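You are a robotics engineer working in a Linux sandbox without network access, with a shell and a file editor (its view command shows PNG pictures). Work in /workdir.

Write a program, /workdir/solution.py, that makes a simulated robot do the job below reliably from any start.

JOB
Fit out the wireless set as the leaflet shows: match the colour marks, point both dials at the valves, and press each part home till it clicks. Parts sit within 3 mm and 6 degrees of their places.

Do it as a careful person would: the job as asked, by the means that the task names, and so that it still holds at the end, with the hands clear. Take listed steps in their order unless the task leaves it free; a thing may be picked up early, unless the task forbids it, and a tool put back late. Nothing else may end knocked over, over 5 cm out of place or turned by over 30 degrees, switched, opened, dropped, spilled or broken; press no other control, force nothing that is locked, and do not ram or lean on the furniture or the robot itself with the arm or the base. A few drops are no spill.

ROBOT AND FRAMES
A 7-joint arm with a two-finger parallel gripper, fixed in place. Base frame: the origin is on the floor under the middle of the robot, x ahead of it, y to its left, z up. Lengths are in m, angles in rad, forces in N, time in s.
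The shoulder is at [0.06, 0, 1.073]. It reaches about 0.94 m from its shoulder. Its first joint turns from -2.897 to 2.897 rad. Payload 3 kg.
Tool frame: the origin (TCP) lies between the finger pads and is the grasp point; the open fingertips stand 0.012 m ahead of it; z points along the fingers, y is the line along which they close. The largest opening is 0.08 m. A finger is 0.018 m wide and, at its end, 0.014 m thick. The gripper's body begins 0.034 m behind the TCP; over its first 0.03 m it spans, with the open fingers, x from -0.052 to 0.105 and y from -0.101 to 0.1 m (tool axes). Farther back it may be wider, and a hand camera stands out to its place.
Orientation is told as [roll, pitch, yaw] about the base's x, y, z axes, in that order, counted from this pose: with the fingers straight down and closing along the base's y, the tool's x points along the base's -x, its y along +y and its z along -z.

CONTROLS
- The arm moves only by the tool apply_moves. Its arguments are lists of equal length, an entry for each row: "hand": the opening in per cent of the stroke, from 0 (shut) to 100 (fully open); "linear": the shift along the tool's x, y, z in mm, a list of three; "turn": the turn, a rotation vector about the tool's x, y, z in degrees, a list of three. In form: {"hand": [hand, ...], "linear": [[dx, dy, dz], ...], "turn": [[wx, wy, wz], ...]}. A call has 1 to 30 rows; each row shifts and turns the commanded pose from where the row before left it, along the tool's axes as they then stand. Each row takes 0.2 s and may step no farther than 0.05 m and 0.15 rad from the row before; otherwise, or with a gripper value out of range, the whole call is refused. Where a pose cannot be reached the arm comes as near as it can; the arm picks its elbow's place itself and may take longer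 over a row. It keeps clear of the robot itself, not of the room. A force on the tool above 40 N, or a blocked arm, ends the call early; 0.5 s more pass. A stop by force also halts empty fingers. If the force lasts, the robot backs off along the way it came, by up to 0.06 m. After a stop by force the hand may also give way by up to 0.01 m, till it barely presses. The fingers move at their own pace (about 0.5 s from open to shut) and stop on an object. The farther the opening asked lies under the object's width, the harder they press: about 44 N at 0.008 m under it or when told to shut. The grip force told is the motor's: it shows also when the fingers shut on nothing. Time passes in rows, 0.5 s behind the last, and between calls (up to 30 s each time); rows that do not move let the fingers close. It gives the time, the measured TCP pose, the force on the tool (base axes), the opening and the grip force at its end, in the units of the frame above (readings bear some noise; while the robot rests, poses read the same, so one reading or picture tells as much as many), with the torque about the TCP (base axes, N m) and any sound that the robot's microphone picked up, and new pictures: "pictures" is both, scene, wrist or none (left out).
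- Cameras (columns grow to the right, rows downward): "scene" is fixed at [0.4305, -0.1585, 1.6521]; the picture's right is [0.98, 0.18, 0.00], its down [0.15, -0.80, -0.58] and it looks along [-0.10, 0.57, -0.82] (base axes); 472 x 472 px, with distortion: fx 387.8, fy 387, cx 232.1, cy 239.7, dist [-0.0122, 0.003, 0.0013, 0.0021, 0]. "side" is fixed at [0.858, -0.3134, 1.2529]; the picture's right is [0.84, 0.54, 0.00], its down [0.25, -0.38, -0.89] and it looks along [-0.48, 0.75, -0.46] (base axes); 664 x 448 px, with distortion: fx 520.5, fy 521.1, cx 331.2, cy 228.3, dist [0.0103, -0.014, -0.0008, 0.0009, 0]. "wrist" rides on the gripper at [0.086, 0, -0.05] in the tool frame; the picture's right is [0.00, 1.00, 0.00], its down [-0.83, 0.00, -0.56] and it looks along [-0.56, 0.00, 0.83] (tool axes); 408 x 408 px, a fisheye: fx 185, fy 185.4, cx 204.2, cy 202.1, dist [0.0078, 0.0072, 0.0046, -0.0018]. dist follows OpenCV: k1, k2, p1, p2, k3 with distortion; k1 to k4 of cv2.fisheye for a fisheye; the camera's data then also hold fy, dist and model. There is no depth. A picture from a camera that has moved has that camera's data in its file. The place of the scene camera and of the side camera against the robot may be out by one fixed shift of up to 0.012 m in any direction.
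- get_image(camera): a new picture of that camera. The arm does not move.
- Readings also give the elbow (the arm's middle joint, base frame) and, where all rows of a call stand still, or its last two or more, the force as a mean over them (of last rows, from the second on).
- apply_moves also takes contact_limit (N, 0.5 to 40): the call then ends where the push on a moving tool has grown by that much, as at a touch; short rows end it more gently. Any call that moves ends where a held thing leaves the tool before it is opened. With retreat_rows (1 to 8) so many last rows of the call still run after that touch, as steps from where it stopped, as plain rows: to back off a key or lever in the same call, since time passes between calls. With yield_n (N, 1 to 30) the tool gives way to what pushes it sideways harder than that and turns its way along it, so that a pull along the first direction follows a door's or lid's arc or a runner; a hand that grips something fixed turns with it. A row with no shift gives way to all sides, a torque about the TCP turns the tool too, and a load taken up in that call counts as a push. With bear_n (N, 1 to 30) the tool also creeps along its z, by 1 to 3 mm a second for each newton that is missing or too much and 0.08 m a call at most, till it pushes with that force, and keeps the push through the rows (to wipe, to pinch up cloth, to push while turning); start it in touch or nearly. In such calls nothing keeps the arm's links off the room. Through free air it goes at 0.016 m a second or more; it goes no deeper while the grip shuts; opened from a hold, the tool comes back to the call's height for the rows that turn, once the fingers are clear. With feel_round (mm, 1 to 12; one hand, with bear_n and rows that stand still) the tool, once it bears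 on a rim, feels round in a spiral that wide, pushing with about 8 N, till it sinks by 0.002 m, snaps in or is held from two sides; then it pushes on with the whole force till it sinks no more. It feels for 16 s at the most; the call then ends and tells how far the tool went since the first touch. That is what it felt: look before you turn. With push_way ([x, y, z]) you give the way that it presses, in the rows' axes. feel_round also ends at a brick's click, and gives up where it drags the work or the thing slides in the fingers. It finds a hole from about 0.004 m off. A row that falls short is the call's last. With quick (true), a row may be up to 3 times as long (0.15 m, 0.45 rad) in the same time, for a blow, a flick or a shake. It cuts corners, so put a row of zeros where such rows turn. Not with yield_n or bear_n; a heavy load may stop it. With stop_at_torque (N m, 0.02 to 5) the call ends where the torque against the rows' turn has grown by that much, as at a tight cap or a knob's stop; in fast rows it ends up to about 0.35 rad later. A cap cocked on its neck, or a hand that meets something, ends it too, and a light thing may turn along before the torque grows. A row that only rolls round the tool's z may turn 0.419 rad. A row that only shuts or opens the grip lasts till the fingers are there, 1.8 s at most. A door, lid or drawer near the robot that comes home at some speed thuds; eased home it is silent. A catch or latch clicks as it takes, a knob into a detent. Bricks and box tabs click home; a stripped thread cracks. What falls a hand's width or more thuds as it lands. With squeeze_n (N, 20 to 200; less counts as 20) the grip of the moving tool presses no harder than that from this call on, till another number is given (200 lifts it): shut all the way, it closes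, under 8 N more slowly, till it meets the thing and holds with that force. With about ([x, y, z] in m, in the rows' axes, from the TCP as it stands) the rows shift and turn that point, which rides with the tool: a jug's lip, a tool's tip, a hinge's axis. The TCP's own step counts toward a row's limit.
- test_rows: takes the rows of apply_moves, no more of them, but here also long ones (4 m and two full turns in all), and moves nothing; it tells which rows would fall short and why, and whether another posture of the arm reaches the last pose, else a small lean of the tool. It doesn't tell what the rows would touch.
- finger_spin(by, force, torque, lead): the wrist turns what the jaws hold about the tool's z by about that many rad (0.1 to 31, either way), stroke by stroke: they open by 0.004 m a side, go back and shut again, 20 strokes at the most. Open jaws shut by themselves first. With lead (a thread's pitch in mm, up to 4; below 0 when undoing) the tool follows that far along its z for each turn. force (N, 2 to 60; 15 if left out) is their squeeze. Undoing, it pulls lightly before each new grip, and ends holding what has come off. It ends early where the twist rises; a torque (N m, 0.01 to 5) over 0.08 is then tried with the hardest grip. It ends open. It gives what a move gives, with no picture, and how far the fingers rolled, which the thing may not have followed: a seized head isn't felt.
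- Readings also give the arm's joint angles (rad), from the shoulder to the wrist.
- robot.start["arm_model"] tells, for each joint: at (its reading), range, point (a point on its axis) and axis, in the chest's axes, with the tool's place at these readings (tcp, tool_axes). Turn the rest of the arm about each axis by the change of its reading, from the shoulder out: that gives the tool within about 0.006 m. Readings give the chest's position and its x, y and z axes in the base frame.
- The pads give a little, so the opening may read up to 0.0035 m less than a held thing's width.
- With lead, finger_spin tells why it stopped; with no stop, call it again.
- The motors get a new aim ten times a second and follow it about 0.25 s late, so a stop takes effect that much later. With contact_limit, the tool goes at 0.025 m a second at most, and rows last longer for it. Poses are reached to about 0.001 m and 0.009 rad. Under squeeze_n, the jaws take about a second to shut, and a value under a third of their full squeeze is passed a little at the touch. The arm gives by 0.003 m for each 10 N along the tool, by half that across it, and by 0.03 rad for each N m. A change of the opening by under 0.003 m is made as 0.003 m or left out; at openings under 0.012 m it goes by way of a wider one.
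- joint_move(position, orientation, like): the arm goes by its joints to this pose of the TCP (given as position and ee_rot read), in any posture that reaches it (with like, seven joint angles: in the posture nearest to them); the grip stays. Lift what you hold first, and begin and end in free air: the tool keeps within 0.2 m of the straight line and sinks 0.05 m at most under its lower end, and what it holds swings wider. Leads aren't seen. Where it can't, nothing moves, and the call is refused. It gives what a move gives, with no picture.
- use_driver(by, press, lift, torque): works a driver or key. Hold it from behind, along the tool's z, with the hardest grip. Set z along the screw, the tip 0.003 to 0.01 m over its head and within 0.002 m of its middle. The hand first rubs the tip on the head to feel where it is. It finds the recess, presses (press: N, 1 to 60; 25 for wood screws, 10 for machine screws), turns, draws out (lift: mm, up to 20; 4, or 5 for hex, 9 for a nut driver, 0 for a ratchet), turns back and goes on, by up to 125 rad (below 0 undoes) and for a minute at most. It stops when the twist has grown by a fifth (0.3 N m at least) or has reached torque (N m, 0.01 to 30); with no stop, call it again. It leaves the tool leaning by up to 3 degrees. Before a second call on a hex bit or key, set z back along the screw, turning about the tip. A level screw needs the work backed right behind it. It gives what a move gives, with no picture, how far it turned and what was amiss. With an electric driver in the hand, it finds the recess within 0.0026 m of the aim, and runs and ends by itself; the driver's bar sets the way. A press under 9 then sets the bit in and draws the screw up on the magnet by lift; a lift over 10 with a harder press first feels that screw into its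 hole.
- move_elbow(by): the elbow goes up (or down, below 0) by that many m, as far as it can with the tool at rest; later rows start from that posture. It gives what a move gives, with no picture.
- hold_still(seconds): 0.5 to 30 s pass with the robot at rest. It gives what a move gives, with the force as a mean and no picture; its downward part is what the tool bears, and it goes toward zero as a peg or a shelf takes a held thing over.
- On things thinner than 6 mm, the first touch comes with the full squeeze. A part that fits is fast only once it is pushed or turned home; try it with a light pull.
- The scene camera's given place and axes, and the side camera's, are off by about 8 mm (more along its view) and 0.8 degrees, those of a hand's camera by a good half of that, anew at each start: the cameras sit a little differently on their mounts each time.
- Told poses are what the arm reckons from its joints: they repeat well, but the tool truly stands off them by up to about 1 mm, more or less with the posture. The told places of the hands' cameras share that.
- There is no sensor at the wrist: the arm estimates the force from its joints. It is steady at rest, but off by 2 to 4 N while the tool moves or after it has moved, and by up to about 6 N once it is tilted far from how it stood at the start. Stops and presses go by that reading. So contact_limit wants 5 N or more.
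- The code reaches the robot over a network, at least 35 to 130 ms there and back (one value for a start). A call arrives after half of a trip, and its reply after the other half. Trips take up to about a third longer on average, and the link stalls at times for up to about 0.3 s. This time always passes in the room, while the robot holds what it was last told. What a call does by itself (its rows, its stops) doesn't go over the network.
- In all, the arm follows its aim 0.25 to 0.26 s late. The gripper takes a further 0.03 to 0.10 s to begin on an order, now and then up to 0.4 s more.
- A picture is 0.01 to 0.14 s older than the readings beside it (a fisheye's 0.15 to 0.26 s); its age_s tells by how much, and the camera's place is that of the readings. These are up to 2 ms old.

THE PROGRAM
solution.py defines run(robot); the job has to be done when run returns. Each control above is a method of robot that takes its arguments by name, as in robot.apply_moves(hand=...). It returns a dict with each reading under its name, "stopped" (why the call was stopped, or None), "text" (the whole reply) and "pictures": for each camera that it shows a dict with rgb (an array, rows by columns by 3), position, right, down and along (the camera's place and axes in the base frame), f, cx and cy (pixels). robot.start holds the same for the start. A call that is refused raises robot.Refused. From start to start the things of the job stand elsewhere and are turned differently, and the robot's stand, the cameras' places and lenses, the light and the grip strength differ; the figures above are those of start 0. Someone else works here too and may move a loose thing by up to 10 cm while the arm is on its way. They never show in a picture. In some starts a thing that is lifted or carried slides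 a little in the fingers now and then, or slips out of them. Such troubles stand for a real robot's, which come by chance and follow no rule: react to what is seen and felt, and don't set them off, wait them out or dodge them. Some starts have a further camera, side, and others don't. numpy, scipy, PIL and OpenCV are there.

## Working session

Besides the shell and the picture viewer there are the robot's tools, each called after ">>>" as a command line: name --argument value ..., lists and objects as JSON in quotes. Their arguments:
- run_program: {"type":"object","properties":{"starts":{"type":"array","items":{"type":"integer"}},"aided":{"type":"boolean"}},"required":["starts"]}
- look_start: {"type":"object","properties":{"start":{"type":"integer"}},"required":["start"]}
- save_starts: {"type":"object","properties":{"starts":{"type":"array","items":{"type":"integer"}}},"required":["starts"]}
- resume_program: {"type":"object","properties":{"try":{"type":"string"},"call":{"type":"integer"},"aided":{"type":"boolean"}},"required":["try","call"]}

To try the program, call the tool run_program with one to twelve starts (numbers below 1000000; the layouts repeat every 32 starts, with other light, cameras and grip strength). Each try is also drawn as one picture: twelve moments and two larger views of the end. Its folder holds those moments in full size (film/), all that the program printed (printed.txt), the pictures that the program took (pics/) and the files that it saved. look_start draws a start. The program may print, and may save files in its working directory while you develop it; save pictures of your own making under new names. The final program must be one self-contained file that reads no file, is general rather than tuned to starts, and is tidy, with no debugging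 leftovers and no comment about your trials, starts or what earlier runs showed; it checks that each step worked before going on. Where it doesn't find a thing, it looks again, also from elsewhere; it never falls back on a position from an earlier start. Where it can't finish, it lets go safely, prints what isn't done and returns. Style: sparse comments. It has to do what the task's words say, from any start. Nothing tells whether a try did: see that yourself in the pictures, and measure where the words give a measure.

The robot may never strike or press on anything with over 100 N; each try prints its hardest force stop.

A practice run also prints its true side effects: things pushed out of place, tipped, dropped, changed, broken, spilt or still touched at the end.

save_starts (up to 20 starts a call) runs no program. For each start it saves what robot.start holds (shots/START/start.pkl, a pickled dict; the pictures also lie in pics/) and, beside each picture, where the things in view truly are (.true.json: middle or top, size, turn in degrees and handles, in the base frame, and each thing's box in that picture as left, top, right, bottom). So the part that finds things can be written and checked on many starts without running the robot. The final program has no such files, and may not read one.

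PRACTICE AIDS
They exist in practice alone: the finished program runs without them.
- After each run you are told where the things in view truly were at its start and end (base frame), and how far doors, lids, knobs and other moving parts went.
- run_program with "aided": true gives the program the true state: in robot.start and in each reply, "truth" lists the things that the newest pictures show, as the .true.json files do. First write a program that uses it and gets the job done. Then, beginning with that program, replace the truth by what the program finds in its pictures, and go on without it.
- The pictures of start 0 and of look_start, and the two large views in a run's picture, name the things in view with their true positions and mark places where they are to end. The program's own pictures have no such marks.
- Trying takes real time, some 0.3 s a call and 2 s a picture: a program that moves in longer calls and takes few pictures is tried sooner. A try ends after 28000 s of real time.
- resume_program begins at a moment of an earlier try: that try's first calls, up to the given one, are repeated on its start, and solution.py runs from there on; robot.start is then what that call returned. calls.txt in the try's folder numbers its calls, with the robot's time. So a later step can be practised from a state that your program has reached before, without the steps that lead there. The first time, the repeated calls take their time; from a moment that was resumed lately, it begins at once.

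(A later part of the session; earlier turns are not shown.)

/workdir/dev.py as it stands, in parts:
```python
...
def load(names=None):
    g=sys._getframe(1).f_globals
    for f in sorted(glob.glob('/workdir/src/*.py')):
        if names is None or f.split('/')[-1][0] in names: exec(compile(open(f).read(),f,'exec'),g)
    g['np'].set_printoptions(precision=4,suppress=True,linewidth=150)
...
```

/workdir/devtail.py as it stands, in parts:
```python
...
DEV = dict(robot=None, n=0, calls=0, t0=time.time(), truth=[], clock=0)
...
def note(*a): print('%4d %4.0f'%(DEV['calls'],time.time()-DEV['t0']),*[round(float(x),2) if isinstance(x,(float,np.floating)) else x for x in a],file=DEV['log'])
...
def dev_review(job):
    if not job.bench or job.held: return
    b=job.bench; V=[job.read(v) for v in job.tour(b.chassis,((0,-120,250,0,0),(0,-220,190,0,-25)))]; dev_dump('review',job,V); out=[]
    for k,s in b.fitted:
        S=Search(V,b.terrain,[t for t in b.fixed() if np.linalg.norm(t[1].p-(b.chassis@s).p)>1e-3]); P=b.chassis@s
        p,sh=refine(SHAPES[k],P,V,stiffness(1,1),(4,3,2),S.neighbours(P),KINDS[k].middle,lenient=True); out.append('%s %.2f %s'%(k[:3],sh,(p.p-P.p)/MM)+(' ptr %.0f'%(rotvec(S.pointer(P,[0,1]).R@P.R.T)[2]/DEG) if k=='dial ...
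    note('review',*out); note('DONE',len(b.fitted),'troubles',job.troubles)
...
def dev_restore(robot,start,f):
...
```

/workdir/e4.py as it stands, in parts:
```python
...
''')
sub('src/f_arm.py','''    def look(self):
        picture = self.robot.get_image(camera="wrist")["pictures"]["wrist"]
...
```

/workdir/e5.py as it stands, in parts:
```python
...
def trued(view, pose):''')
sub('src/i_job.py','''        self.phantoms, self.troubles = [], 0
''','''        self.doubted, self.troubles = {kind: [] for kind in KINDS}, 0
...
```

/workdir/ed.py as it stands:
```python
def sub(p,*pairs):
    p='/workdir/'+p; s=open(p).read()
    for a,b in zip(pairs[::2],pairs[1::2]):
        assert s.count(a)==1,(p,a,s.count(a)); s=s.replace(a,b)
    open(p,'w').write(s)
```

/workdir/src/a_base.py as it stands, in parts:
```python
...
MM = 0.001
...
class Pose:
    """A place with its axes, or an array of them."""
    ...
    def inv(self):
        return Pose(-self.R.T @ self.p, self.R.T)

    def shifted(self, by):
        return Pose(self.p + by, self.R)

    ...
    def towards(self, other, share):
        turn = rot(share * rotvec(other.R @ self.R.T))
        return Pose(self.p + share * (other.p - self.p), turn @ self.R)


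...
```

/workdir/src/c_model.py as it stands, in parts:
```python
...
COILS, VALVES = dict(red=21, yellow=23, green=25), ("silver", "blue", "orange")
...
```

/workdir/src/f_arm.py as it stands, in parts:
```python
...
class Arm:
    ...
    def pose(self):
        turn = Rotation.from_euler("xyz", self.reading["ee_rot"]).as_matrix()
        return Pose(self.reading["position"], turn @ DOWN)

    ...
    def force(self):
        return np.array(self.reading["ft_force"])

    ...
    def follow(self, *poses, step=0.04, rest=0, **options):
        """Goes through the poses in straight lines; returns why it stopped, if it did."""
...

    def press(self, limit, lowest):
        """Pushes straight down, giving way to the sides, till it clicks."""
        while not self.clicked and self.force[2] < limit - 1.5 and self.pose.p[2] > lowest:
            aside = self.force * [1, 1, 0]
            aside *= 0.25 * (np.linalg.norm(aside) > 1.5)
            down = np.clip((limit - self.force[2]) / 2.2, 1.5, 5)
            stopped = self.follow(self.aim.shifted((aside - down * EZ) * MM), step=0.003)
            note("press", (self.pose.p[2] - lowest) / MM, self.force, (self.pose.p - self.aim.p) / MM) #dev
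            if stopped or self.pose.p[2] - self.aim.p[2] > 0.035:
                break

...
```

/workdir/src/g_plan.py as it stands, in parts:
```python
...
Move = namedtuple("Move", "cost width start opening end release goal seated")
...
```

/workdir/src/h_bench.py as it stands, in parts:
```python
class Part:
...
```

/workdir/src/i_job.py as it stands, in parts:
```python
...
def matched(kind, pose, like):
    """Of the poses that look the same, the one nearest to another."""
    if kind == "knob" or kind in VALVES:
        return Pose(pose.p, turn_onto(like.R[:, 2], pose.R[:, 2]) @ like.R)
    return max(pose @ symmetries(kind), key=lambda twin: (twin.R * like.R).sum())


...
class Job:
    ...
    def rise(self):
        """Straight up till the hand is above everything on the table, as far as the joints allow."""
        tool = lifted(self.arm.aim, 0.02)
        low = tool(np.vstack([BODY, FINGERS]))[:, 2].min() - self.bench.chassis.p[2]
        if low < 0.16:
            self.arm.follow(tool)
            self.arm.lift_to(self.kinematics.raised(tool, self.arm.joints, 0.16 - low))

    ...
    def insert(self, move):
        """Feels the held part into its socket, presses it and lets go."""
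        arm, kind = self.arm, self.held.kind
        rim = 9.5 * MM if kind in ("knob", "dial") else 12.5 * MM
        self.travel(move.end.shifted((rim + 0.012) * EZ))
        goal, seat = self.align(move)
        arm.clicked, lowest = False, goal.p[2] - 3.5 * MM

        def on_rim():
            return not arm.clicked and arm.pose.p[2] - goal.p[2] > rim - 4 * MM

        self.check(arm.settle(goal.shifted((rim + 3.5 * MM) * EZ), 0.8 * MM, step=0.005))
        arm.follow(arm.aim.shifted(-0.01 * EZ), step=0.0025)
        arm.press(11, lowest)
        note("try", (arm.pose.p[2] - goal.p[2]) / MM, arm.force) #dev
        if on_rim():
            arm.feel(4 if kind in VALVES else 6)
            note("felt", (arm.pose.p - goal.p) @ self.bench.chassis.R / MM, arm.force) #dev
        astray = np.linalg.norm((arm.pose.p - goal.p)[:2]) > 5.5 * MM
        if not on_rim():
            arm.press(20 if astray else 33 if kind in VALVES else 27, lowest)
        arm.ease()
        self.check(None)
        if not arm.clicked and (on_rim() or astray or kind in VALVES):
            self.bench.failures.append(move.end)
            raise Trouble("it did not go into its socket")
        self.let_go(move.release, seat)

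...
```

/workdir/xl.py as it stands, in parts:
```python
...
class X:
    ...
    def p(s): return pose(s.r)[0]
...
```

```bash
cd /workdir; sed -n '/^ 749 /,/^ 759 /p' runs/031_start73/log.txt | cut -c1-200; echo; sed -n '/^ 460 /,/^ 475 /p' runs/028_start53/log.txt | cut -c1-200;  echo; sed -n '/^ 479 /,/^ 490 /p' runs/026_start51/log.txt | cut -c1-200; echo; sed -n '/^ 829 /,/^ 842 /p' runs/028_start56/log.txt | cut -c1-200; sed -n '/^ 886 /,/^ 899 /p' runs/028_start56/log.txt | cut -c1-200; sed -n '/^ 939 /,/^ 950 /p' runs/028_start56/log.txt | cut -c1-200
```

```text
 749 2973 align silver 0.7 d [-0.9  0.8 -1. ] [-0.5 -0.4 -0.3] set 0.53 [ 0.1  0.2 -0.1] model ERR [ 0.7  1.1 -0.9] tilt 0/4 fit ERR [-0.3  1.6 -0.5] tilt 1/4
 752 2989 press 8.8 [ 0.8 -1.1  6. ] [1.1 1.1 4.3]
 753 2993 press 6.8 [ 0.5 -1.6  6.4] [1.2 1.3 4.6]
 754 2997 press 6.6 [ 0.  -1.1  9.6] [1.  1.5 6.5]
 754 2997 try 3.1 [ 0.  -1.1  9.6]
 755 3002 press 5.4 [-0.8 -1.3 15.2] [ 1.3  1.4 10.3]
 756 3005   >> None ['heard: snap'] [-2.5 -1.7 17.7] w 38.0
 756 3005 press 1.8 [-2.5 -1.7 17.7] [ 1.4  1.7 11.7]
 759 3020 PLAN stage blue [-314.  106.   19.] -> [-316. -328.] c14.3 (az-53 ln26 cam-10) (az-174 ln26 cam-10)

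 460 1721 align blue 0.71 d [-1.   0.4 -1.6] [-0.5 -0.  -0.1] set 0.7 [ 0.6  0.6 -0.5] model ERR [-2.   1.1 -1.7] tilt 0/4 fit ERR [-3.   2.  -0.5] tilt 1/4
 463 1730 press 14.81 [-3.5 -2.7 10.6] [0.9 1.1 6.8]
 463 1730 try 11.31 [-3.5 -2.7 10.6]
 464 1771   >> stopped in row 1: it sank and bears again, or is held from two sides; the commanded pose is now the measured one [] [-0.4 -2.1  0.3] w 38.1
 464 1771 felt [-4.2 -6.1  4.7] [-0.4 -2.1  0.3]
 465 1774 press 8.21 [-3.6 -3.   8.4] [0.2 0.6 5. ]
 466 1776 press 7.51 [-5.8 -2.9 15.3] [0.8 1.6 9.3]
 467 1779 press 6.91 [-2.5 -1.  16.2] [ 1.5  2.1 10.8]
 468 1781   >> None ['heard: snap'] [-0.5 -0.3 16.3] w 38.1
 468 1781 press 4.11 [-0.5 -0.3 16.3] [2.5 2.  9.8]
 471 1790 PLAN fit silver [-360. -226.   19.] -> [ 0. 71.] c2.3 (az-120 ln54 cam+54) (az-60 ln30 cam-30)
 476 1807 recheck silver 0.88 0.88 moved [-0.3 -0.7 -0. ] 0.68 ERR [-1.1  0.1 -0.4] tilt 84/84
 479 1813 gripped 37.8 40.0 [-0.2  0.  -0. ] [-2.2 -2.1  3.6]
 484 1830 align silver 0.85 d [-0.4  0.2 -0.4] [-0.1 -0.1  0.1] set 0.66 [ 0.2 -0.8  0. ] model ERR [-0.4 -0.9 -0.3] tilt 0/0 fit ERR [-0.3 -0.9  0.2] tilt 0/0
 487 1844 press 9.43 [-2.4  0.1  5.2] [ 0.2 -0.1  3.1]
 488 1846 press 9.33 [-1.   0.9  8.2] [ 0.4 -0.2  5.6]
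 489 1848 press 8.93 [-2.5  0.  11.8] [ 0.5 -0.3  6.7]
 489 1848 try 5.43 [-2.5  0.  11.8]
 490 1850 press 7.83 [-2.4  0.3 17.6] [ 0.8 -0.2 10.6]
 491 1852   >> None ['heard: snap'] [-0.6 -1.8 16.6] w 37.8
 491 1852 press 3.93 [-0.6 -1.8 16.6] [ 1.8 -0.1 11.7]
 494 1858 PLAN fit orange [-358.   -0.   65.] -> [62. 71.] c0.0 (az-29 ln5 cam-5) (az-45 ln5 cam-5)
 502 1874 inspect orange 0.74 0.83 moved [-0.8 -0.3 -0.1] 0.19 ERR [-0.2  0.7 -0.4] tilt 0/0
 502 1875 PLAN fit orange [-358.   -1.   64.] -> [62. 71.] c0.0 (az-31 ln5 cam-5) (az-45 ln5 cam-5)
 509 1892 recheck orange 0.78 0.78 moved [ 0.3 -0.  -0. ] 0.14 ERR [ 0.1  0.7 -0.4] tilt 0/0
 514 1898 gripped 38.1 40.0 [ 0.4  0.1 -0.2] [-2.2 -0.4  0.3]
 519 1912 align orange 0.87 d [ 0.   0.4 -0.8] [-0.2  0.4  0. ] set 0.78 [ 0.2 -0.1  0.1] model ERR [ 1.1  0.7 -2. ] tilt 0/0 fit ERR [ 1.1  1.  -1.2] tilt 1/0
 522 1922 press 9.6 [-1.3 -0.3  6.6] [0.5 0.5 3.8]
 523 1924 press 8.0 [-1.7  0.1  5.8] [0.4 0.6 4.2]
 524 1926 press 7.8 [ 0.3 -0.7  7.8] [0.6 0.6 6.3]
 525 1927 press 7.3 [-2.3 -1.  11.6] [0.6 0.4 7.3]
 525 1927 try 3.8 [-2.3 -1.  11.6]
 526 1930   >> None ['heard: snap'] [-3.7 -0.2 13.2] w 38.1
 526 1930 press 2.5 [-3.7 -0.2 13.2] [1.8 1.  7.5]
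 529 1936 PLAN fit silver [-255. -290.   19.] -> [124.  71.] c0.4 (az127 ln49 cam+49) (az-15 ln35 cam-35)
 534 1946 recheck silver 0.76 0.76 moved [-0.8 -1.  -0. ] 0.06 ERR [-0.7  0.9 -0.4] tilt 84/84
 539 1952 gripped 38.4 40.0 [-0.2  0.1  0.6] [-1.6 -6.   5. ]
 544 1968 align silver 0.63 d [-1.1  0.8 -1. ] [-0.5 -0.3  0.4] set 0.72 [0.9 0.  0.1] model ERR [ 0.1 -1.6 -0.5] tilt 0/0 fit ERR [-0.2 -1.4  1. ] tilt 1/0
 547 1978 press 9.83 [-3.1  1.   5.1] [0.5 0.3 3.6]
 548 1980 press 9.33 [-1.8  1.3  9.9] [ 0.9 -0.1  5.8]
 548 1980 try 5.83 [-1.8  1.3  9.9]
 549 1982 press 8.03 [-4.7  1.4 17.2] [ 1.4 -0.3  9.5]
 550 1985   >> None ['heard: snap'] [-2.3  0.6 16.4] w 38.4
 550 1985 press 4.53 [-2.3  0.6 16.4] [ 2.6 -1.2 11. ]
 556 1993 travel 5
 564 2030 review kno 0.97 [-0.4 -0.6  0.2] kno 0.98 [-0.5 -0.4  0.2] kno 0.96 [-0.3 -0.   0. ] dia 0.81 [-0.3  0.2  0.1] ptr -3 dia 0.77 [-0.2 -0.1 -0.2] ptr 6 det 0.73 [0.3 0.5 0.3] lin 0.95 [ 0.4 -0
 564 2030 DONE 16 troubles 1

 479 1613 align orange 0.72 d [-0.3 -0.  -0.6] [ 0.1  0.2 -0. ] set 0.72 [-0.4 -0.3  0.3] model ERR [ 2.6 -0.7  0.8] tilt 0/0 fit ERR [ 2.9 -0.7  1.5] tilt 0/0
 484 1632 press 9.96 [-3.5 -3.2  6.9] [1.  0.2 4.2]
 485 1634 press 8.16 [-1.6 -1.2  5.3] [1.1 0.7 4.3]
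 486 1636 press 7.86 [-2.2 -1.2  9. ] [1.  0.8 6.6]
 487 1639 press 7.56 [-2.  -1.8 10.3] [1.1 0.9 7.8]
 487 1639 try 4.06 [-2.  -1.8 10.3]
 488 1642 press 6.56 [-3.8 -2.7 15.8] [ 1.   1.4 11.8]
 489 1644   >> None ['heard: snap'] [-2.5  0.2 19.1] w 38.1
 489 1644 press 3.26 [-2.5  0.2 19.1] [ 2.7  2.  13.5]
 492 1650 PLAN fit silver [-270. -236.   20.] -> [ 0. 71.] c3.7 (az-104 ln54 cam+54) (az-105 ln30 cam-30)
 497 1660 recheck silver 0.73 0.73 moved [-0.2 -0.5 -0. ] 0.51 ERR [ 0.8 -0.7  1.1] tilt 84/84
 500 1665 gripped 37.8 40.0 [-0.1  0.2 -0.1] [-4.3  1.5 -1.2]
 505 1685 align silver 0.46 d [-0.2 -0.3 -0.1] [ 0.2 -0.1 -0.1] set 0.64 [-0.3 -0.3  0.4] model ERR [ 0.7 -1.1  0.9] tilt 0/1 fit ERR [ 0.9 -1.1  1.1] tilt 0/1
 508 1698 press 8.42 [-1.7  0.6  4.4] [ 0.5 -0.   3.3]
 509 1701 press 7.92 [-2.  -1.1  7.9] [ 0.8 -0.1  5.8]
 510 1704 press 7.62 [-0.4  0.2  8.5] [ 1.2 -0.3  7. ]
 511 1708 press 7.02 [-2.9 -1.9 12. ] [1.2 0.2 7.9]
 511 1708 try 3.52 [-2.9 -1.9 12. ]
 512 1713 press 6.12 [-2.9 -2.4 17.2] [ 1.8  0.2 12. ]
 513 1717   >> None ['heard: snap'] [ 0.5 -1.6 16.9] w 37.8
 513 1717 press 2.22 [ 0.5 -1.6 16.9] [ 2.1  0.6 13.1]
 516 1726 PLAN stage blue [-191.  -31.   21.] -> [ -14. -204.] c7.6 (az104 ln0 cam+0) (az30 ln22 cam-22)
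 525 1745 inspect blue 0.64 0.79 moved [-1.2 -0.7  1.2] 1.51 ERR [2.1 0.6 1.6] tilt 106/106
 525 1754 PLAN stage blue [-192.  -32.   22.] -> [ -14. -204.] c7.6 (az104 ln0 cam+0) (az30 ln22 cam-22)
 529 1765 recheck blue 0.78 0.78 moved [ 0.1  0.4 -0. ] 0.57 ERR [2.2 0.9 1.6] tilt 106/106
 532 1771 gripped 37.4 39.5 [-0.1 -0.2 -0.1] [-3.9 -2.5  1.1]
 537 1790   >> stopped in row 6: the force on the tool changed by as much as was asked; the commanded pose now lies on the row's line, as far along as the tool got [] [-2.4 -2.1  0.1] w 37.4
 537 1790 put [0.9 0.1 1.6] [-2.4 -2.1  0.1]
 539 1794 PLAN fit blue [ -14. -204.   19.] -> [-62.  71.] c1.7 (az-150 ln54 cam+54) (az-45 ln30 cam-30)
 544 1803 recheck blue 0.2 0.2 moved [ 0.2 -0.1  0. ] 0.02 ERR [0.7 6.6 0.9] tilt 84/84
 552 1819 inspect blue 0.75 0.71 moved [-1.3 -6.7  0.3] 2.36 ERR [-0.7  0.5  1.2] tilt 84/84
 552 1819 PLAN fit blue [ -10. -210.   20.] -> [-62.  71.] c1.7 (az-148 ln54 cam+54) (az-45 ln30 cam-30)
 556 1828 recheck blue 0.62 0.62 moved [ 0.1 -0.4  0. ] 0.07 ERR [-0.6  0.1  1.2] tilt 84/84
 559 1833 gripped 38.1 40.0 [-0.   0.2  0.2] [-4.7 -1.8 -0.6]
 564 1853 align blue 0.76 d [-0.9  0.7 -0.6] [-0.6 -0.3  0.3] set 0.56 [-0.3  0.1  0. ] model ERR [ 1.5 -1.2  1.9] tilt 0/1 fit ERR [ 1.3 -0.9  2.8] tilt 1/1
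 567 1864 press 9.94 [-3.9 -1.4  4.8] [1.  0.4 3.3]
 568 1867 press 9.84 [-2.1  1.2  6.8] [1.6 0.4 6.1]
 569 1869 press 9.54 [-2.8 -0.6  9.5] [2.2 0.2 7.7]
 569 1869 try 6.04 [-2.8 -0.6  9.5]
 570 1872 press 8.44 [-2.6 -1.3 14.9] [ 2.6  0.1 11.6]
 571 1875   >> None ['heard: snap'] [-2.6 -0.6 18.9] w 38.1
 571 1875 press 4.64 [-2.6 -0.6 18.9] [ 3.4  0.6 12.8]
 574 1884 PLAN stage silver [-225. -137.   20.] -> [   8. -210.] c4.6 (az104 ln0 cam+0) (az120 ln19 cam+19)
 579 1897 recheck silver 0.73 0.73 moved [ 0.7 -1.  -0. ] 1.44 ERR [0.5 0.3 1.3] tilt 103/103
 584 1906 gripped 38.1 39.48 [ 0.1 -0.4  0.9] [-3.1 -1.6 -0.5]
 589 1918 put [ 0.3  0.4 -0.2] [-4.1 -2.1  0.3]
 591 1921 PLAN fit silver [   8. -210.   19.] -> [-124.   71.] c0.6 (az-60 ln54 cam+54) (az-135 ln30 cam-30)
 596 1930 recheck silver 0.78 0.78 moved [-0.2  0.2 -0. ] 0.8 ERR [ 0.8 -1.1  0.8] tilt 84/84
 601 1937 gripped 38.1 40.0 [-0.4  0.1 -0.1] [-2.4  2.9 -2.6]
 606 1954 align silver 0.66 d [-1.3  0.1 -0.7] [-0.1 -0.5  0. ] set 0.65 [-0.6 -0.6 -0.3] model ERR [ 0.5 -0.7  1.3] tilt 0/1 fit ERR [ 0.8 -0.6  2.6] tilt 1/1
 609 1966 press 9.47 [-2.8 -3.   5.8] [1.4 0.8 3.7]
 610 1968 press 9.27 [-2.3 -2.   7.6] [1.9 1.3 5.9]
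 611 1971 press 9.07 [-0.2  0.2  7.7] [2.2 1.6 7.2]
 612 1974 press 8.77 [-1.2 -0.7 11.8] [2.  1.7 8.4]
 612 1974 try 5.27 [-1.2 -0.7 11.8]
 613 1979   >> None ['heard: snap'] [-1.9 -2.  13.2] w 38.1
 613 1979 press 3.97 [-1.9 -2.  13.2] [2.2 1.5 8.6]
 627 2009 review kno 0.81 [ 0.  -0.7  0.1] kno 0.78 [-0.3 -0.7  0.3] kno 0.79 [-0.5 -0.4  0.4] dia 0.71 [ 0.1 -0.9 -0. ] ptr -3 dia 0.65 [-0.6 -0.8  0.8] ptr 3 det 0.69 [ 0.   0.4 -0.4] lin 0.90 [-0. 
 627 2009 DONE 16 troubles 0

 829 2774 align blue 0.81 d [-0.5  0.4 -1.1] [-0.3  0.2  0. ] set 0.75 [-0.3  0.6  0.1] model ERR [-0.1  0.  -0.1] tilt 0/0 fit ERR [-0.1  0.5  1. ] tilt 1/0
 834 2795 press 11.48 [-0.9 -0.2  7. ] [-0.  -0.1  3.8]
 835 2798 press 9.48 [-0.1 -0.4  6. ] [0.2 0.1 3.6]
 836 2801 press 9.08 [-0.8 -1.1  9.4] [0.3 0.3 5.4]
 837 2805 press 8.68 [-1.  -0.2 10.3] [-0.   0.1  6.5]
 837 2805 try 5.18 [-1.  -0.2 10.3]
 838 2809 press 7.58 [-1.5  0.7 15.1] [ 0.2  1.  10.4]
 839 2813   >> None ['heard: snap'] [-2.8  0.7 17.4] w 37.8
 839 2813 press 3.78 [-2.8  0.7 17.4] [ 1.2  1.7 11.6]
 842 2842 PLAN stage silver [-414. -259.   19.] -> [  98. -204.] c4.7 (az157 ln0 cam+0) (az30 ln0 cam-0)
 886 2990 align silver 0.82 d [-0.5 -0.5 -0.6] [ 0.3 -0.1 -0.2] set 0.75 [-0.6  0.6  0.2] model ERR [0.  0.4 0.7] tilt 0/1 fit ERR [0.2 0.4 1.5] tilt 0/1
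 889 3008 press 10.44 [1.7 2.1 3.6] [ 0.3 -0.3  4.3]
 890 3013 press 8.94 [-1.8  0.6  8.4] [ 0.3 -0.2  6.2]
 891 3016 press 8.64 [-0.8  0.5  9.5] [ 0.7 -0.2  7.4]
 891 3016 try 5.14 [-0.8  0.5  9.5]
 892 3020 press 7.64 [-1.1  3.4 16. ] [ 0.7  1.2 11.4]
 893 3024   >> None ['heard: snap'] [-1.9  0.1 19.5] w 37.6
 893 3024 press 4.04 [-1.9  0.1 19.5] [ 1.1  0.4 12.8]
 896 3046 PLAN stage orange [-341.   92.   19.] -> [ 127. -200.] c7.0 (az-40 ln40 cam-40) (az-45 ln40 cam-40)
 903 3087 recheck orange 0.7 0.7 moved [ 0.4 -0.2 -0. ] 0.99 ERR [ 2.3 -0.7  0.2] tilt 84/84
 906 3095 gripped 38.2 45.52 [-0.   0.1 -0. ] [-0.6  2.3  3.4]
 911 3124 put [0.3 0.4 0.7] [0.8 2.7 1.1]
 913 3127 PLAN fit orange [ 127. -200.   19.] -> [62. 71.] c0.2 (az-15 ln49 cam+49) (az-45 ln35 cam-35)
 918 3141 recheck orange 0.3 0.3 moved [0.2 0.7 0. ] 0.61 ERR [ 4.3 -0.8  0.2] tilt 84/84
 926 3155 inspect orange 0.67 0.88 moved [-7.6 -0.6  0. ] 15.5 ERR [-0.3 -0.9  0.2] tilt 84/84
 926 3155 PLAN fit orange [ 122. -206.   19.] -> [62. 71.] c0.0 (az-31 ln49 cam+49) (az-45 ln35 cam-35)
 931 3164 recheck orange 0.75 0.75 moved [-0.1  0.3 -0. ] 0.09 ERR [-0.4 -0.6  0.2] tilt 84/84
 934 3170 gripped 38.2 40.0 [0.3 0.2 0.1] [-0.5  1.9  0.1]
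 939 3193 align orange 0.79 d [-0.8  0.5 -0.8] [-0.3 -0.2  0.2] set 0.68 [-0.6  0.7  0.2] model ERR [0.  0.1 0.1] tilt 0/0 fit ERR [-0.3  0.2  1.2] tilt 0/0
 942 3209 press 11.31 [-1.8  1.6  7.4] [ 0.4 -0.8  4.5]
 943 3212 press 10.01 [-1.1  1.   6.9] [ 0.7 -1.   4.8]
 944 3215 press 9.71 [-0.9  2.   9.1] [ 0.6 -1.1  6.4]
 945 3218 press 9.11 [-2.3  0.1 11. ] [ 0.9 -1.3  7.3]
 945 3218 try 5.61 [-2.3  0.1 11. ]
 946 3222 press 8.01 [-3.1  0.7 16. ] [ 1.5  0.1 11.2]
 947 3227   >> None ['heard: snap'] [-1.6  0.1 18.3] w 38.2
 947 3227 press 4.21 [-1.6  0.1 18.3] [ 2.1 -0.4 12.4]
 950 3235 PLAN fit silver [-337. -269.   19.] -> [124.  71.] c0.4 (az105 ln34 cam+34) (az-30 ln50 cam-50)
 955 3251 recheck silver 0.86 0.86 moved [ 0.1 -0.1 -0. ] 0.22 ERR [0.2 0.9 0.2] tilt 84/84
 960 3262 gripped 38.2 40.0 [-0.4  0.1 -0.1] [ 1.1  3.4 -0.8]
 965 3289 align silver 0.74 d [-0.3 -0.1 -0.7] [ 0.1  0.1 -0.1] set 0.61 [-0.5  0.5  0. ] model ERR [0.2 0.3 1.3] tilt 0/0 fit ERR [0.2 0.1 1.9] tilt 0/0
 968 3306 press 9.79 [-2.6  0.8  5.3] [0.2 0.7 3.4]
 969 3309 press 9.09 [-1.7  1.1  9.3] [0.9 0.3 5.3]
 970 3312 press 8.79 [-2.3  1.  11.1] [1.3 0.2 6.5]
 970 3312 try 5.29 [-2.3  1.  11.1]
 971 3317 press 7.69 [-3.2  0.  16.2] [ 1.7 -0.2 10.4]
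 972 3322   >> None ['heard: snap'] [-1.   0.4 19.1] w 38.2
 972 3322 press 4.19 [-1.   0.4 19.1] [ 2.5 -0.1 11.9]
 986 3355 review kno 0.96 [-0.2 -0.3  0.1] kno 0.99 [-0.3 -0.1  0. ] kno 0.95 [-0.4  0.  -0.1] dia 0.77 [-0.   0.   0.2] ptr -3 dia 0.82 [-0.4  0.4  0.5] ptr 3 det 0.82 [-0.3  0.2  0.5] lin 0.93 [-0.1
 986 3355 DONE 16 troubles 2
 939 3193 align orange 0.79 d [-0.8  0.5 -0.8] [-0.3 -0.2  0.2] set 0.68 [-0.6  0.7  0.2] model ERR [0.  0.1 0.1] tilt 0/0 fit ERR [-0.3  0.2  1.2] tilt 0/0
 942 3209 press 11.31 [-1.8  1.6  7.4] [ 0.4 -0.8  4.5]
 943 3212 press 10.01 [-1.1  1.   6.9] [ 0.7 -1.   4.8]
 944 3215 press 9.71 [-0.9  2.   9.1] [ 0.6 -1.1  6.4]
 945 3218 press 9.11 [-2.3  0.1 11. ] [ 0.9 -1.3  7.3]
 945 3218 try 5.61 [-2.3  0.1 11. ]
 946 3222 press 8.01 [-3.1  0.7 16. ] [ 1.5  0.1 11.2]
 947 3227   >> None ['heard: snap'] [-1.6  0.1 18.3] w 38.2
 947 3227 press 4.21 [-1.6  0.1 18.3] [ 2.1 -0.4 12.4]
 950 3235 PLAN fit silver [-337. -269.   19.] -> [124.  71.] c0.4 (az105 ln34 cam+34) (az-30 ln50 cam-50)
```

```bash
cd /workdir; python3 - <<'E'
from ed import sub
sub('src/f_arm.py', '''    def press(self, limit, lowest):
        """Pushes straight down, giving way to the sides, till it clicks."""
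        while not self.clicked and self.force[2] < limit - 1.5 and self.pose.p[2] > lowest:
            aside = self.force * [1, 1, 0]
            aside *= 0.25 * (np.linalg.norm(aside) > 1.5)
''', '''    def press(self, limit, lowest, over=None):
        """Pushes down till it clicks, keeping over a place or else giving way to the sides."""
        while not self.clicked and self.force[2] < limit - 1.5 and self.pose.p[2] > lowest:
            aside = self.force * [1, 1, 0]
            aside *= 0.25 * (np.linalg.norm(aside) > 1.5)
            if over is not None:
                aside = np.clip((over - self.pose.p) / MM, -1.5, 1.5) * [1, 1, 0]
''', '''note("press", (self.pose.p[2] - lowest) / MM, self.force, (self.pose.p - self.aim.p) / MM) #dev''',
'''note("press", (self.pose.p[2] - lowest) / MM, self.force, (self.pose.p - self.aim.p) / MM, "" if over is None else (self.pose.p - over)[:2] / MM) #dev''')
sub('src/i_job.py', '''        if not on_rim():
            arm.press(20 if astray else 33 if kind in VALVES else 27, lowest)
''', '''        if not on_rim() and kind not in VALVES:
            arm.press(20 if astray else 27, lowest)
        elif not on_rim() and not arm.clicked:
            # A valve keeps the lean that it has as it clicks: first bring its bulb over the socket.
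            over = goal.towards(arm.pose, 0.3).p
            note("over", (arm.pose.p - goal.p) / MM) #dev
            arm.press(7, lowest)
            arm.follow(arm.aim.shifted((over - arm.pose.p) * [1, 1, 0]), step=0.0015)
            arm.press(24 if astray else 33, lowest, over)
''')
E
grep -n "^Move\|Move = " -A3 src/g_plan.py | head -12; cat build.py; sed -n 455,470p runs/028_start53/calls.txt | cut -c1-150; sed -n 744,752p runs/031_start73/calls.txt | cut -c1-150; ls shots | tr '\n' ' '; ls x*.py; cat xl.py
```

```text
276:Move = namedtuple("Move", "cost width start opening end release goal seated")
277-NO_MOVE = Move(np.inf, *[None] * 7)
278-
279-
import glob,sys
text=''.join(open(f).read() for f in sorted(glob.glob('/workdir/src/*.py')))
if 'final' in sys.argv: text=''.join(l for l in text.splitlines(True) if not l.rstrip().endswith('#dev'))
else: text+=open('/workdir/devtail.py').read()+''.join('\n'+a for a in sys.argv[1:])+'\n'
open('/workdir/solution.py','w').write(text); compile(text,'solution.py','exec')
455 691.9 s apply_moves
456 692.9 s apply_moves
457 694.8 s apply_moves
458 697.2 s joint_move
459 699.0 s apply_moves
460 699.0 s get_image
461 700.9 s apply_moves
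462 702.5 s apply_moves
463 703.2 s apply_moves
464 718.6 s apply_moves
465 719.6 s apply_moves
466 720.6 s apply_moves
467 721.4 s apply_moves
468 722.1 s apply_moves
469 722.9 s apply_moves
470 724.1 s apply_moves
744 1248.0 s apply_moves
745 1249.0 s apply_moves
746 1250.7 s apply_moves
747 1252.3 s joint_move
748 1254.1 s apply_moves
749 1254.2 s get_image
750 1255.8 s apply_moves
751 1257.5 s apply_moves
752 1258.5 s apply_moves
0 1 10 11 12 13 14 15 16 17 18 19 2 20 21 22 23 24 25 26 27 28 29 3 30 31 4 47 5 52 53 54 56 57 6 61 65 66 7 8 9 xa.py
xb.py
xf.py
xl.py
import numpy as np, os, time, sys
from scipy.spatial.transform import Rotation as Ro
np.set_printoptions(precision=4,suppress=True,linewidth=150)
R0=np.diag([-1.,1,-1])
def E(*e): return Ro.from_euler('xyz',e,degrees=True).as_matrix()@R0
def rv(v): return Ro.from_rotvec(v).as_matrix()
def pose(r): return np.array(r['position']), Ro.from_euler('xyz',r['ee_rot']).as_matrix()@R0
def rows(p,R,p1,R1,hand=100,step=0.04):
    v=Ro.from_matrix(R.T@R1).as_rotvec()
    n=int(max(1,np.ceil(np.linalg.norm(p1-p)/step),np.ceil(np.linalg.norm(v)/0.13)))
    L=[];T=[]
    for i in range(n):
        Ri=R@Ro.from_rotvec(v*i/n).as_matrix()
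        L.append((Ri.T@(p1-p)/n*1000).tolist());T.append(np.degrees(v/n).tolist())
    return dict(hand=[hand]*n,linear=L,turn=T)
class X:
    def __init__(s,robot): s.robot=robot; s.r=robot.start; s.hand=100
    def go(s,p1,R1=None,hand=None,step=0.04,v=False,**k):
        if hand is not None: s.hand=hand
        p,R=pose(s.r); p1=np.array(p1,float)
        if R1 is None: R1=R
        t=time.time()
        s.r=s.robot.apply_moves(**rows(p,R,p1,R1,s.hand,step),**k)
        p,R=pose(s.r)
        if v: print('go',p,'err',(p-p1)*1000,Ro.from_matrix(R@R1.T).as_rotvec(),'F',s.r['ft_force'],s.r['torque'],'w',s.r['width'],s.r['gripper_force'],'t',s.r['clock'],round(time.time()-t,1),s.r['stopped'],s.extra())
        return s.r
    def extra(s):
        return [l for l in s.r['text'].split('\n') if l.split(':')[0] not in ('clock','position','ee_rot','ft_force','torque','width','gripper_force','joint angles','elbow','chest position','chest axes',"joints allow a turn about the tool's z of")]
    @property
    def p(s): return pose(s.r)[0]
    @property
    def R(s): return pose(s.r)[1]
    def pic(s,c='wrist'): return s.robot.get_image(camera=c)

class Arm:
    def __init__(s,start):
        m=start['arm_model']; s.q0=np.array(m['at']); s.lo,s.hi=np.array(m['range']).T
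        A=np.array(start['chest axes']).T; c=np.array(start['chest position'])
        s.pt=np.array(m['point'])@A.T+c; ax=np.array(m['axis'])@A.T; s.ax=ax/np.linalg.norm(ax,axis=1)[:,None]
        s.p=A@m['tcp']+c; s.R=A@np.array(m['tool_axes']).T
        s.K=[np.cross(np.eye(3),a) for a in s.ax]
    def fk(s,q):
        R=np.eye(3);t=np.zeros(3);P=[];A=[]
        for i in range(7):
            P.append(R@s.pt[i]+t);A.append(R@s.ax[i]); d=q[i]-s.q0[i];K=s.K[i]
            Ri=np.eye(3)+np.sin(d)*K+(1-np.cos(d))*K@K
            t=t+R@(s.pt[i]-Ri@s.pt[i]);R=R@Ri
        return R@s.p+t,R@s.R,np.array(P),np.array(A)
    def ik(s,p,R,q,it=100):
        q=np.array(q,float)
        for i in range(it):
            p1,R1,P,A=s.fk(q); e=np.r_[p-p1,0.3*Ro.from_matrix(R@R1.T).as_rotvec()]
            J=np.r_[np.cross(A,p1-P).T,0.3*A.T]; Ji=J.T@np.linalg.inv(J@J.T+1e-4*np.eye(6))
            z=np.zeros(7); z[2]=-0.2*q[2]
            dq=Ji@e+(np.eye(7)-Ji@J)@z*(i<it-20); dq*=min(1,0.3/max(1e-9,abs(dq).max()))
            q=np.clip(q+dq,s.lo+.05,s.hi-.05)
        return q,np.linalg.norm(e)
def eul(R): return Ro.from_matrix(R@R0).as_euler('xyz').tolist()
def jm(x,p,R,like=None):
    if not hasattr(x,'arm'): x.arm=Arm(x.robot.start)
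    p=np.array(p,float); best=None
    for q7 in(-2.8,-0.8,1.2):
        q,e=x.arm.ik(p,R,[np.arctan2(p[1],p[0]),0.4,0,1.8,0,1.0,q7])
        c=e*1000+abs(q[2])+.1*abs(q[6]-x.r['joint angles'][6])
        if best is None or c<best[0]: best=c,q,e
    t=time.time();c=x.r['clock']
    x.r=x.robot.joint_move(position=p.tolist(),orientation=eul(R),like=best[1].tolist())
    print('jm',best[1].round(2),round(best[2],4),np.round(x.r['joint angles'],2),(x.p-p)*1000,round(x.r['clock']-c,1),round(time.time()-t,1),x.r['stopped'])
```

```bash
cd /workdir; cat > rs_insert.py <<'E'
def run(robot):
    f='028_start53/d0460_align.pkl'
    job=dev_restore(robot,53,f); d=pickle.load(open('/workdir/runs/'+f,'rb')); arm=job.arm; arm.opening=0
    tool=Pose(*d['views'][0][1:3]); part=Part(d['part'][0],tool.inv()@Pose(*d['part'][1:]),.8); job.held=part
    seat=Pose(*d['goal']); seat=matched(part.kind,seat,Pose(*d['part'][1:])); end=seat@part.pose.inv()
    job.insert(Move(0,.04,end,.06,end,.052,seat,True)); job.rise(); dev_review(job)
    print([t for t in DEV['truth'] if 'valve' in t['name']], seat.p)
E
python3 build.py "$(cat rs_insert.py)"
```

```text
(no output)
```

>>> resume_program --try "028_start53" --call 459 --aided true

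```text
start 53: the program ran to its end; ended at 739 s after 25 calls; force stops 0; side effects: none; picture: runs/032_start53/film.png
truly, at the start (base frame, m): silver valve middle [0.496, 0.434, 0.758], turned -100.0 degrees; blue valve middle [0.699, 0.306, 0.791], turned -94.0 degrees; silver valve middle [0.704, 0.372, 0.791], turned -94.0 degrees; orange valve middle [0.709, 0.438, 0.791], turned -94.0 degrees; silver valve middle [0.409, 0.327, 0.758], turned 137.0 degrees; red coil middle [0.423, -0.028, 0.748], turned -73.0 degrees; yellow coil middle [0.466, -0.226, 0.748], turned 116.0 degrees; green coil middle [0.551, -0.056, 0.748], turned -146.0 degrees; crystal detector middle [0.489, -0.013, 0.748], turned 86.0 degrees; white link plug middle [0.838, -0.201, 0.748], turned 164.0 degrees; white link plug middle [0.392, -0.205, 0.748], turned -91.0 degrees; tuning dial middle [0.546, 0.25, 0.752], turned -104.0 degrees; tuning dial middle [0.535, 0.063, 0.752], turned -121.0 degrees; small cream knob middle [0.747, -0.188, 0.75], turned -52.0 degrees; small cream knob middle [0.496, 0.141, 0.75], turned -21.0 degrees; small cream knob middle [0.645, -0.321, 0.75], turned -47.0 degrees
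truly, at the end (base frame, m): silver valve middle [0.496, 0.434, 0.758], turned -100.0 degrees; blue valve middle [0.78, 0.143, 0.824], turned 146.0 degrees; silver valve middle [0.78, 0.204, 0.824], turned 173.0 degrees; orange valve middle [0.709, 0.438, 0.791], turned -94.0 degrees; silver valve middle [0.409, 0.327, 0.758], turned 137.0 degrees; red coil middle [0.714, 0.202, 0.815], turned -90.0 degrees; yellow coil middle [0.714, 0.148, 0.817], turned -90.0 degrees; green coil middle [0.714, 0.094, 0.819], turned -91.0 degrees; crystal detector middle [0.714, 0.042, 0.803], turned 90.0 degrees; white link plug middle [0.714, -0.048, 0.8], turned -90.0 degrees; white link plug middle [0.714, -0.004, 0.8], turned -90.0 degrees; tuning dial middle [0.642, 0.198, 0.794], turned -90.0 degrees; tuning dial middle [0.642, -0.038, 0.794], turned -90.0 degrees; small cream knob middle [0.642, 0.13, 0.793], turned 141.0 degrees; small cream knob middle [0.642, 0.08, 0.793], turned 19.0 degrees; small cream knob middle [0.642, 0.03, 0.793], turned -60.0 degrees
[{'name': 'silver valve', 'centre': [0.496, 0.434, 0.758], 'size': [0.04, 0.04, 0.087], 'yaw': -100.0, 'tilt': 84, 'foot_top_z': [0.729, 0.788]}, {'name': 'blue valve', 'centre': [0.78, 0.143, 0.824], 'size': [0.04, 0.04, 0.087], 'yaw': 146.0, 'tilt': 1, 'foot_top_z': [0.78, 0.868]}, {'name': 'silver valve', 'centre': [0.78, 0.204, 0.824], 'size': [0.04, 0.04, 0.087], 'yaw': 173.0, 'tilt': 0, 'foot_top_z': [0.78, 0.867]}, {'name': 'orange valve', 'centre': [0.709, 0.438, 0.791], 'size': [0.04, 0.04, 0.087], 'yaw': -94.0, 'tilt': 0, 'foot_top_z': [0.748, 0.835]}, {'name': 'silver valve', 'centre': [0.409, 0.327, 0.758], 'size': [0.04, 0.04, 0.087], 'yaw': 137.0, 'tilt': 84, 'foot_top_z': [0.727, 0.79]}] [0.8 0.1 0.8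]
```

```bash
cd /workdir; cut -c1-220 runs/032_start53/log.txt
```

```text
   6   36 align blue 0.69 d [-0.2 -0.3 -1.1] [0.1 0.4 0. ] set 0.77 [-0.1  0.2 -0.3] model ERR [ 1.5 -0.9 -1.6] tilt 0/4 fit ERR [ 2.  -1.6 -0.6] tilt 0/4
   9   48 press 14.28 [ 0.1 -3.5 10.2] [1.  0.5 6.4] 
   9   48 try 10.78 [ 0.1 -3.5 10.2]
  10   76   >> stopped in row 1: it sank and bears again, or is held from two sides; the commanded pose is now the measured one [] [ 0.5 -2.   0.5] w 38.1
  10   76 felt [2.8 3.9 4.5] [ 0.5 -2.   0.5]
  10   76 over [ 3.9 -2.8  4.5]
  11   79 press 7.98 [-1.7 -2.3  5.6] [-0.   0.5  3. ] 
  13   86 press 7.68 [ 0.8 -6.1 12.3] [ 3.5 -2.2  7.7] [ 2.  -1.2]
  14   90   >> None ['heard: snap'] [ 2.1 -5.8 12.7] w 38.1
  14   90 press 3.08 [ 2.1 -5.8 12.7] [ 3.  -1.8  8.1] [0.  0.5]
  25  114 review kno 0.95 [-0.3 -0.6  0.2] kno 0.98 [-0.5 -0.4  0.2] kno 0.96 [-0.4 -0.1  0.1] dia 0.80 [-0.4  0.2  0.3] ptr -3 dia 0.80 [-0.3  0.2 -0. ] ptr 6 lin 0.92 [ 0.1  0.  -0.8] lin 0.95 [-0.2  0.  -0.2] det 0.73
  25  114 DONE 12 troubles 0
```

```bash
cd /workdir; python3 - <<'E'
from ed import sub
sub('src/f_arm.py', '''            aside = self.force * [1, 1, 0]
            aside *= 0.25 * (np.linalg.norm(aside) > 1.5)
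            if over is not None:
                aside = np.clip((over - self.pose.p) / MM, -1.5, 1.5) * [1, 1, 0]
            down = np.clip((limit - self.force[2]) / 2.2, 1.5, 5)
''', '''            lateral = self.force * [1, 1, 0]
            aside = 0.25 * lateral * (np.linalg.norm(lateral) > 1.5)
            down = np.clip((limit - self.force[2]) / 2.2, 1.5, 5)
            if over is not None and np.linalg.norm(lateral) < 9:
                aside = np.clip((over - self.pose.p) / MM, -2, 2) * [1, 1, 0]
                if np.linalg.norm(aside) > 1.2:
                    down = np.clip((7 - self.force[2]) / 2.2, 0.4, 3)
''')
sub('src/i_job.py', '''        if not on_rim() and kind not in VALVES:
            arm.press(20 if astray else 27, lowest)
        elif not on_rim() and not arm.clicked:
            # A valve keeps the lean that it has as it clicks: first bring its bulb over the socket.
            over = goal.towards(arm.pose, 0.3).p
            note("over", (arm.pose.p - goal.p) / MM) #dev
            arm.press(7, lowest)
            arm.follow(arm.aim.shifted((over - arm.pose.p) * [1, 1, 0]), step=0.0015)
            arm.press(24 if astray else 33, lowest, over)
''', '''        # A valve keeps the lean that it has as it clicks, so its bulb is brought over the socket.
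        over = goal.towards(arm.pose, 0.3).p if kind in VALVES else None
        note("over", (arm.pose.p - goal.p) / MM) #dev
        if not on_rim():
            arm.press(22 if astray else 33 if kind in VALVES else 27, lowest, over)
''')
E
python3 build.py "$(cat rs_insert.py)"
```

```text
(no output)
```

>>> resume_program --try "028_start53" --call 459 --aided true

```text
start 53: the program ran to its end; ended at 740 s after 26 calls; force stops 0; side effects: none; picture: runs/033_start53/film.png
truly, at the start (base frame, m): silver valve middle [0.496, 0.434, 0.758], turned -100.0 degrees; blue valve middle [0.699, 0.306, 0.791], turned -94.0 degrees; silver valve middle [0.704, 0.372, 0.791], turned -94.0 degrees; orange valve middle [0.709, 0.438, 0.791], turned -94.0 degrees; silver valve middle [0.409, 0.327, 0.758], turned 137.0 degrees; red coil middle [0.423, -0.028, 0.748], turned -73.0 degrees; yellow coil middle [0.466, -0.226, 0.748], turned 116.0 degrees; green coil middle [0.551, -0.056, 0.748], turned -146.0 degrees; crystal detector middle [0.489, -0.013, 0.748], turned 86.0 degrees; white link plug middle [0.838, -0.201, 0.748], turned 164.0 degrees; white link plug middle [0.392, -0.205, 0.748], turned -91.0 degrees; tuning dial middle [0.546, 0.25, 0.752], turned -104.0 degrees; tuning dial middle [0.535, 0.063, 0.752], turned -121.0 degrees; small cream knob middle [0.747, -0.188, 0.75], turned -52.0 degrees; small cream knob middle [0.496, 0.141, 0.75], turned -21.0 degrees; small cream knob middle [0.645, -0.321, 0.75], turned -47.0 degrees
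truly, at the end (base frame, m): silver valve middle [0.496, 0.434, 0.758], turned -100.0 degrees; blue valve middle [0.78, 0.142, 0.824], turned 146.0 degrees; silver valve middle [0.78, 0.204, 0.824], turned 173.0 degrees; orange valve middle [0.709, 0.438, 0.791], turned -94.0 degrees; silver valve middle [0.409, 0.327, 0.758], turned 137.0 degrees; red coil middle [0.714, 0.202, 0.815], turned -90.0 degrees; yellow coil middle [0.714, 0.148, 0.817], turned -90.0 degrees; green coil middle [0.714, 0.094, 0.819], turned -91.0 degrees; crystal detector middle [0.714, 0.042, 0.803], turned 90.0 degrees; white link plug middle [0.714, -0.048, 0.8], turned -90.0 degrees; white link plug middle [0.714, -0.004, 0.8], turned -90.0 degrees; tuning dial middle [0.642, 0.198, 0.794], turned -90.0 degrees; tuning dial middle [0.642, -0.038, 0.794], turned -90.0 degrees; small cream knob middle [0.642, 0.13, 0.793], turned 141.0 degrees; small cream knob middle [0.642, 0.08, 0.793], turned 19.0 degrees; small cream knob middle [0.642, 0.03, 0.793], turned -60.0 degrees
[{'name': 'silver valve', 'centre': [0.496, 0.434, 0.758], 'size': [0.04, 0.04, 0.087], 'yaw': -100.0, 'tilt': 84, 'foot_top_z': [0.729, 0.788]}, {'name': 'blue valve', 'centre': [0.78, 0.142, 0.824], 'size': [0.04, 0.04, 0.087], 'yaw': 146.0, 'tilt': 0, 'foot_top_z': [0.78, 0.867]}, {'name': 'silver valve', 'centre': [0.78, 0.204, 0.824], 'size': [0.04, 0.04, 0.087], 'yaw': 173.0, 'tilt': 0, 'foot_top_z': [0.78, 0.867]}, {'name': 'orange valve', 'centre': [0.709, 0.438, 0.791], 'size': [0.04, 0.04, 0.087], 'yaw': -94.0, 'tilt': 0, 'foot_top_z': [0.748, 0.835]}, {'name': 'silver valve', 'centre': [0.409, 0.327, 0.758], 'size': [0.04, 0.04, 0.087], 'yaw': 137.0, 'tilt': 84, 'foot_top_z': [0.727, 0.79]}] [0.8 0.1 0.8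]
```

```bash
cd /workdir; cut -c1-200 runs/033_start53/log.txt | head -12; python3 build.py
```

```text
   6   36 align blue 0.62 d [-0.6  0.  -1.2] [-0.1  0.1 -0. ] set 0.76 [ 0.1  0.2 -0.3] model ERR [ 1.8 -1.3 -0.8] tilt 0/4 fit ERR [ 2.5 -2.1  0.2] tilt 0/4
   9   49 press 14.33 [-1.  -2.   9.9] [1.5 0.2 6.3] 
   9   49 try 10.83 [-1.  -2.   9.9]
  10   79   >> stopped in row 1: it sank and bears again, or is held from two sides; the commanded pose is now the measured one [] [-0.4 -1.3  0.5] w 38.1
  10   79 felt [4.1 2.5 4.4] [-0.4 -1.3  0.5]
  10   79 over [ 2.5 -4.1  4.4]
  11   83 press 7.93 [-0.2 -4.1  4.4] [ 1.5 -1.8  3. ] [ 1.5 -2.6]
  12   85 press 7.83 [ 1.4 -6.6  6.3] [ 2.7 -3.2  4. ] [ 1.1 -2. ]
  13   89 press 7.83 [ 1.3 -6.9  5.7] [ 2.5 -3.8  4.4] [-0.2 -0.6]
  14   92 press 6.73 [-2.4 -8.6 14.3] [ 2.2 -4.1  8.3] [-0.3 -0.3]
  15   97   >> None ['heard: snap'] [ 0.4 -6.8 16. ] w 38.1
  15   97 press 2.83 [ 0.4 -6.8 16. ] [ 2.3 -3.9  9.4] [0.  0.3]
```

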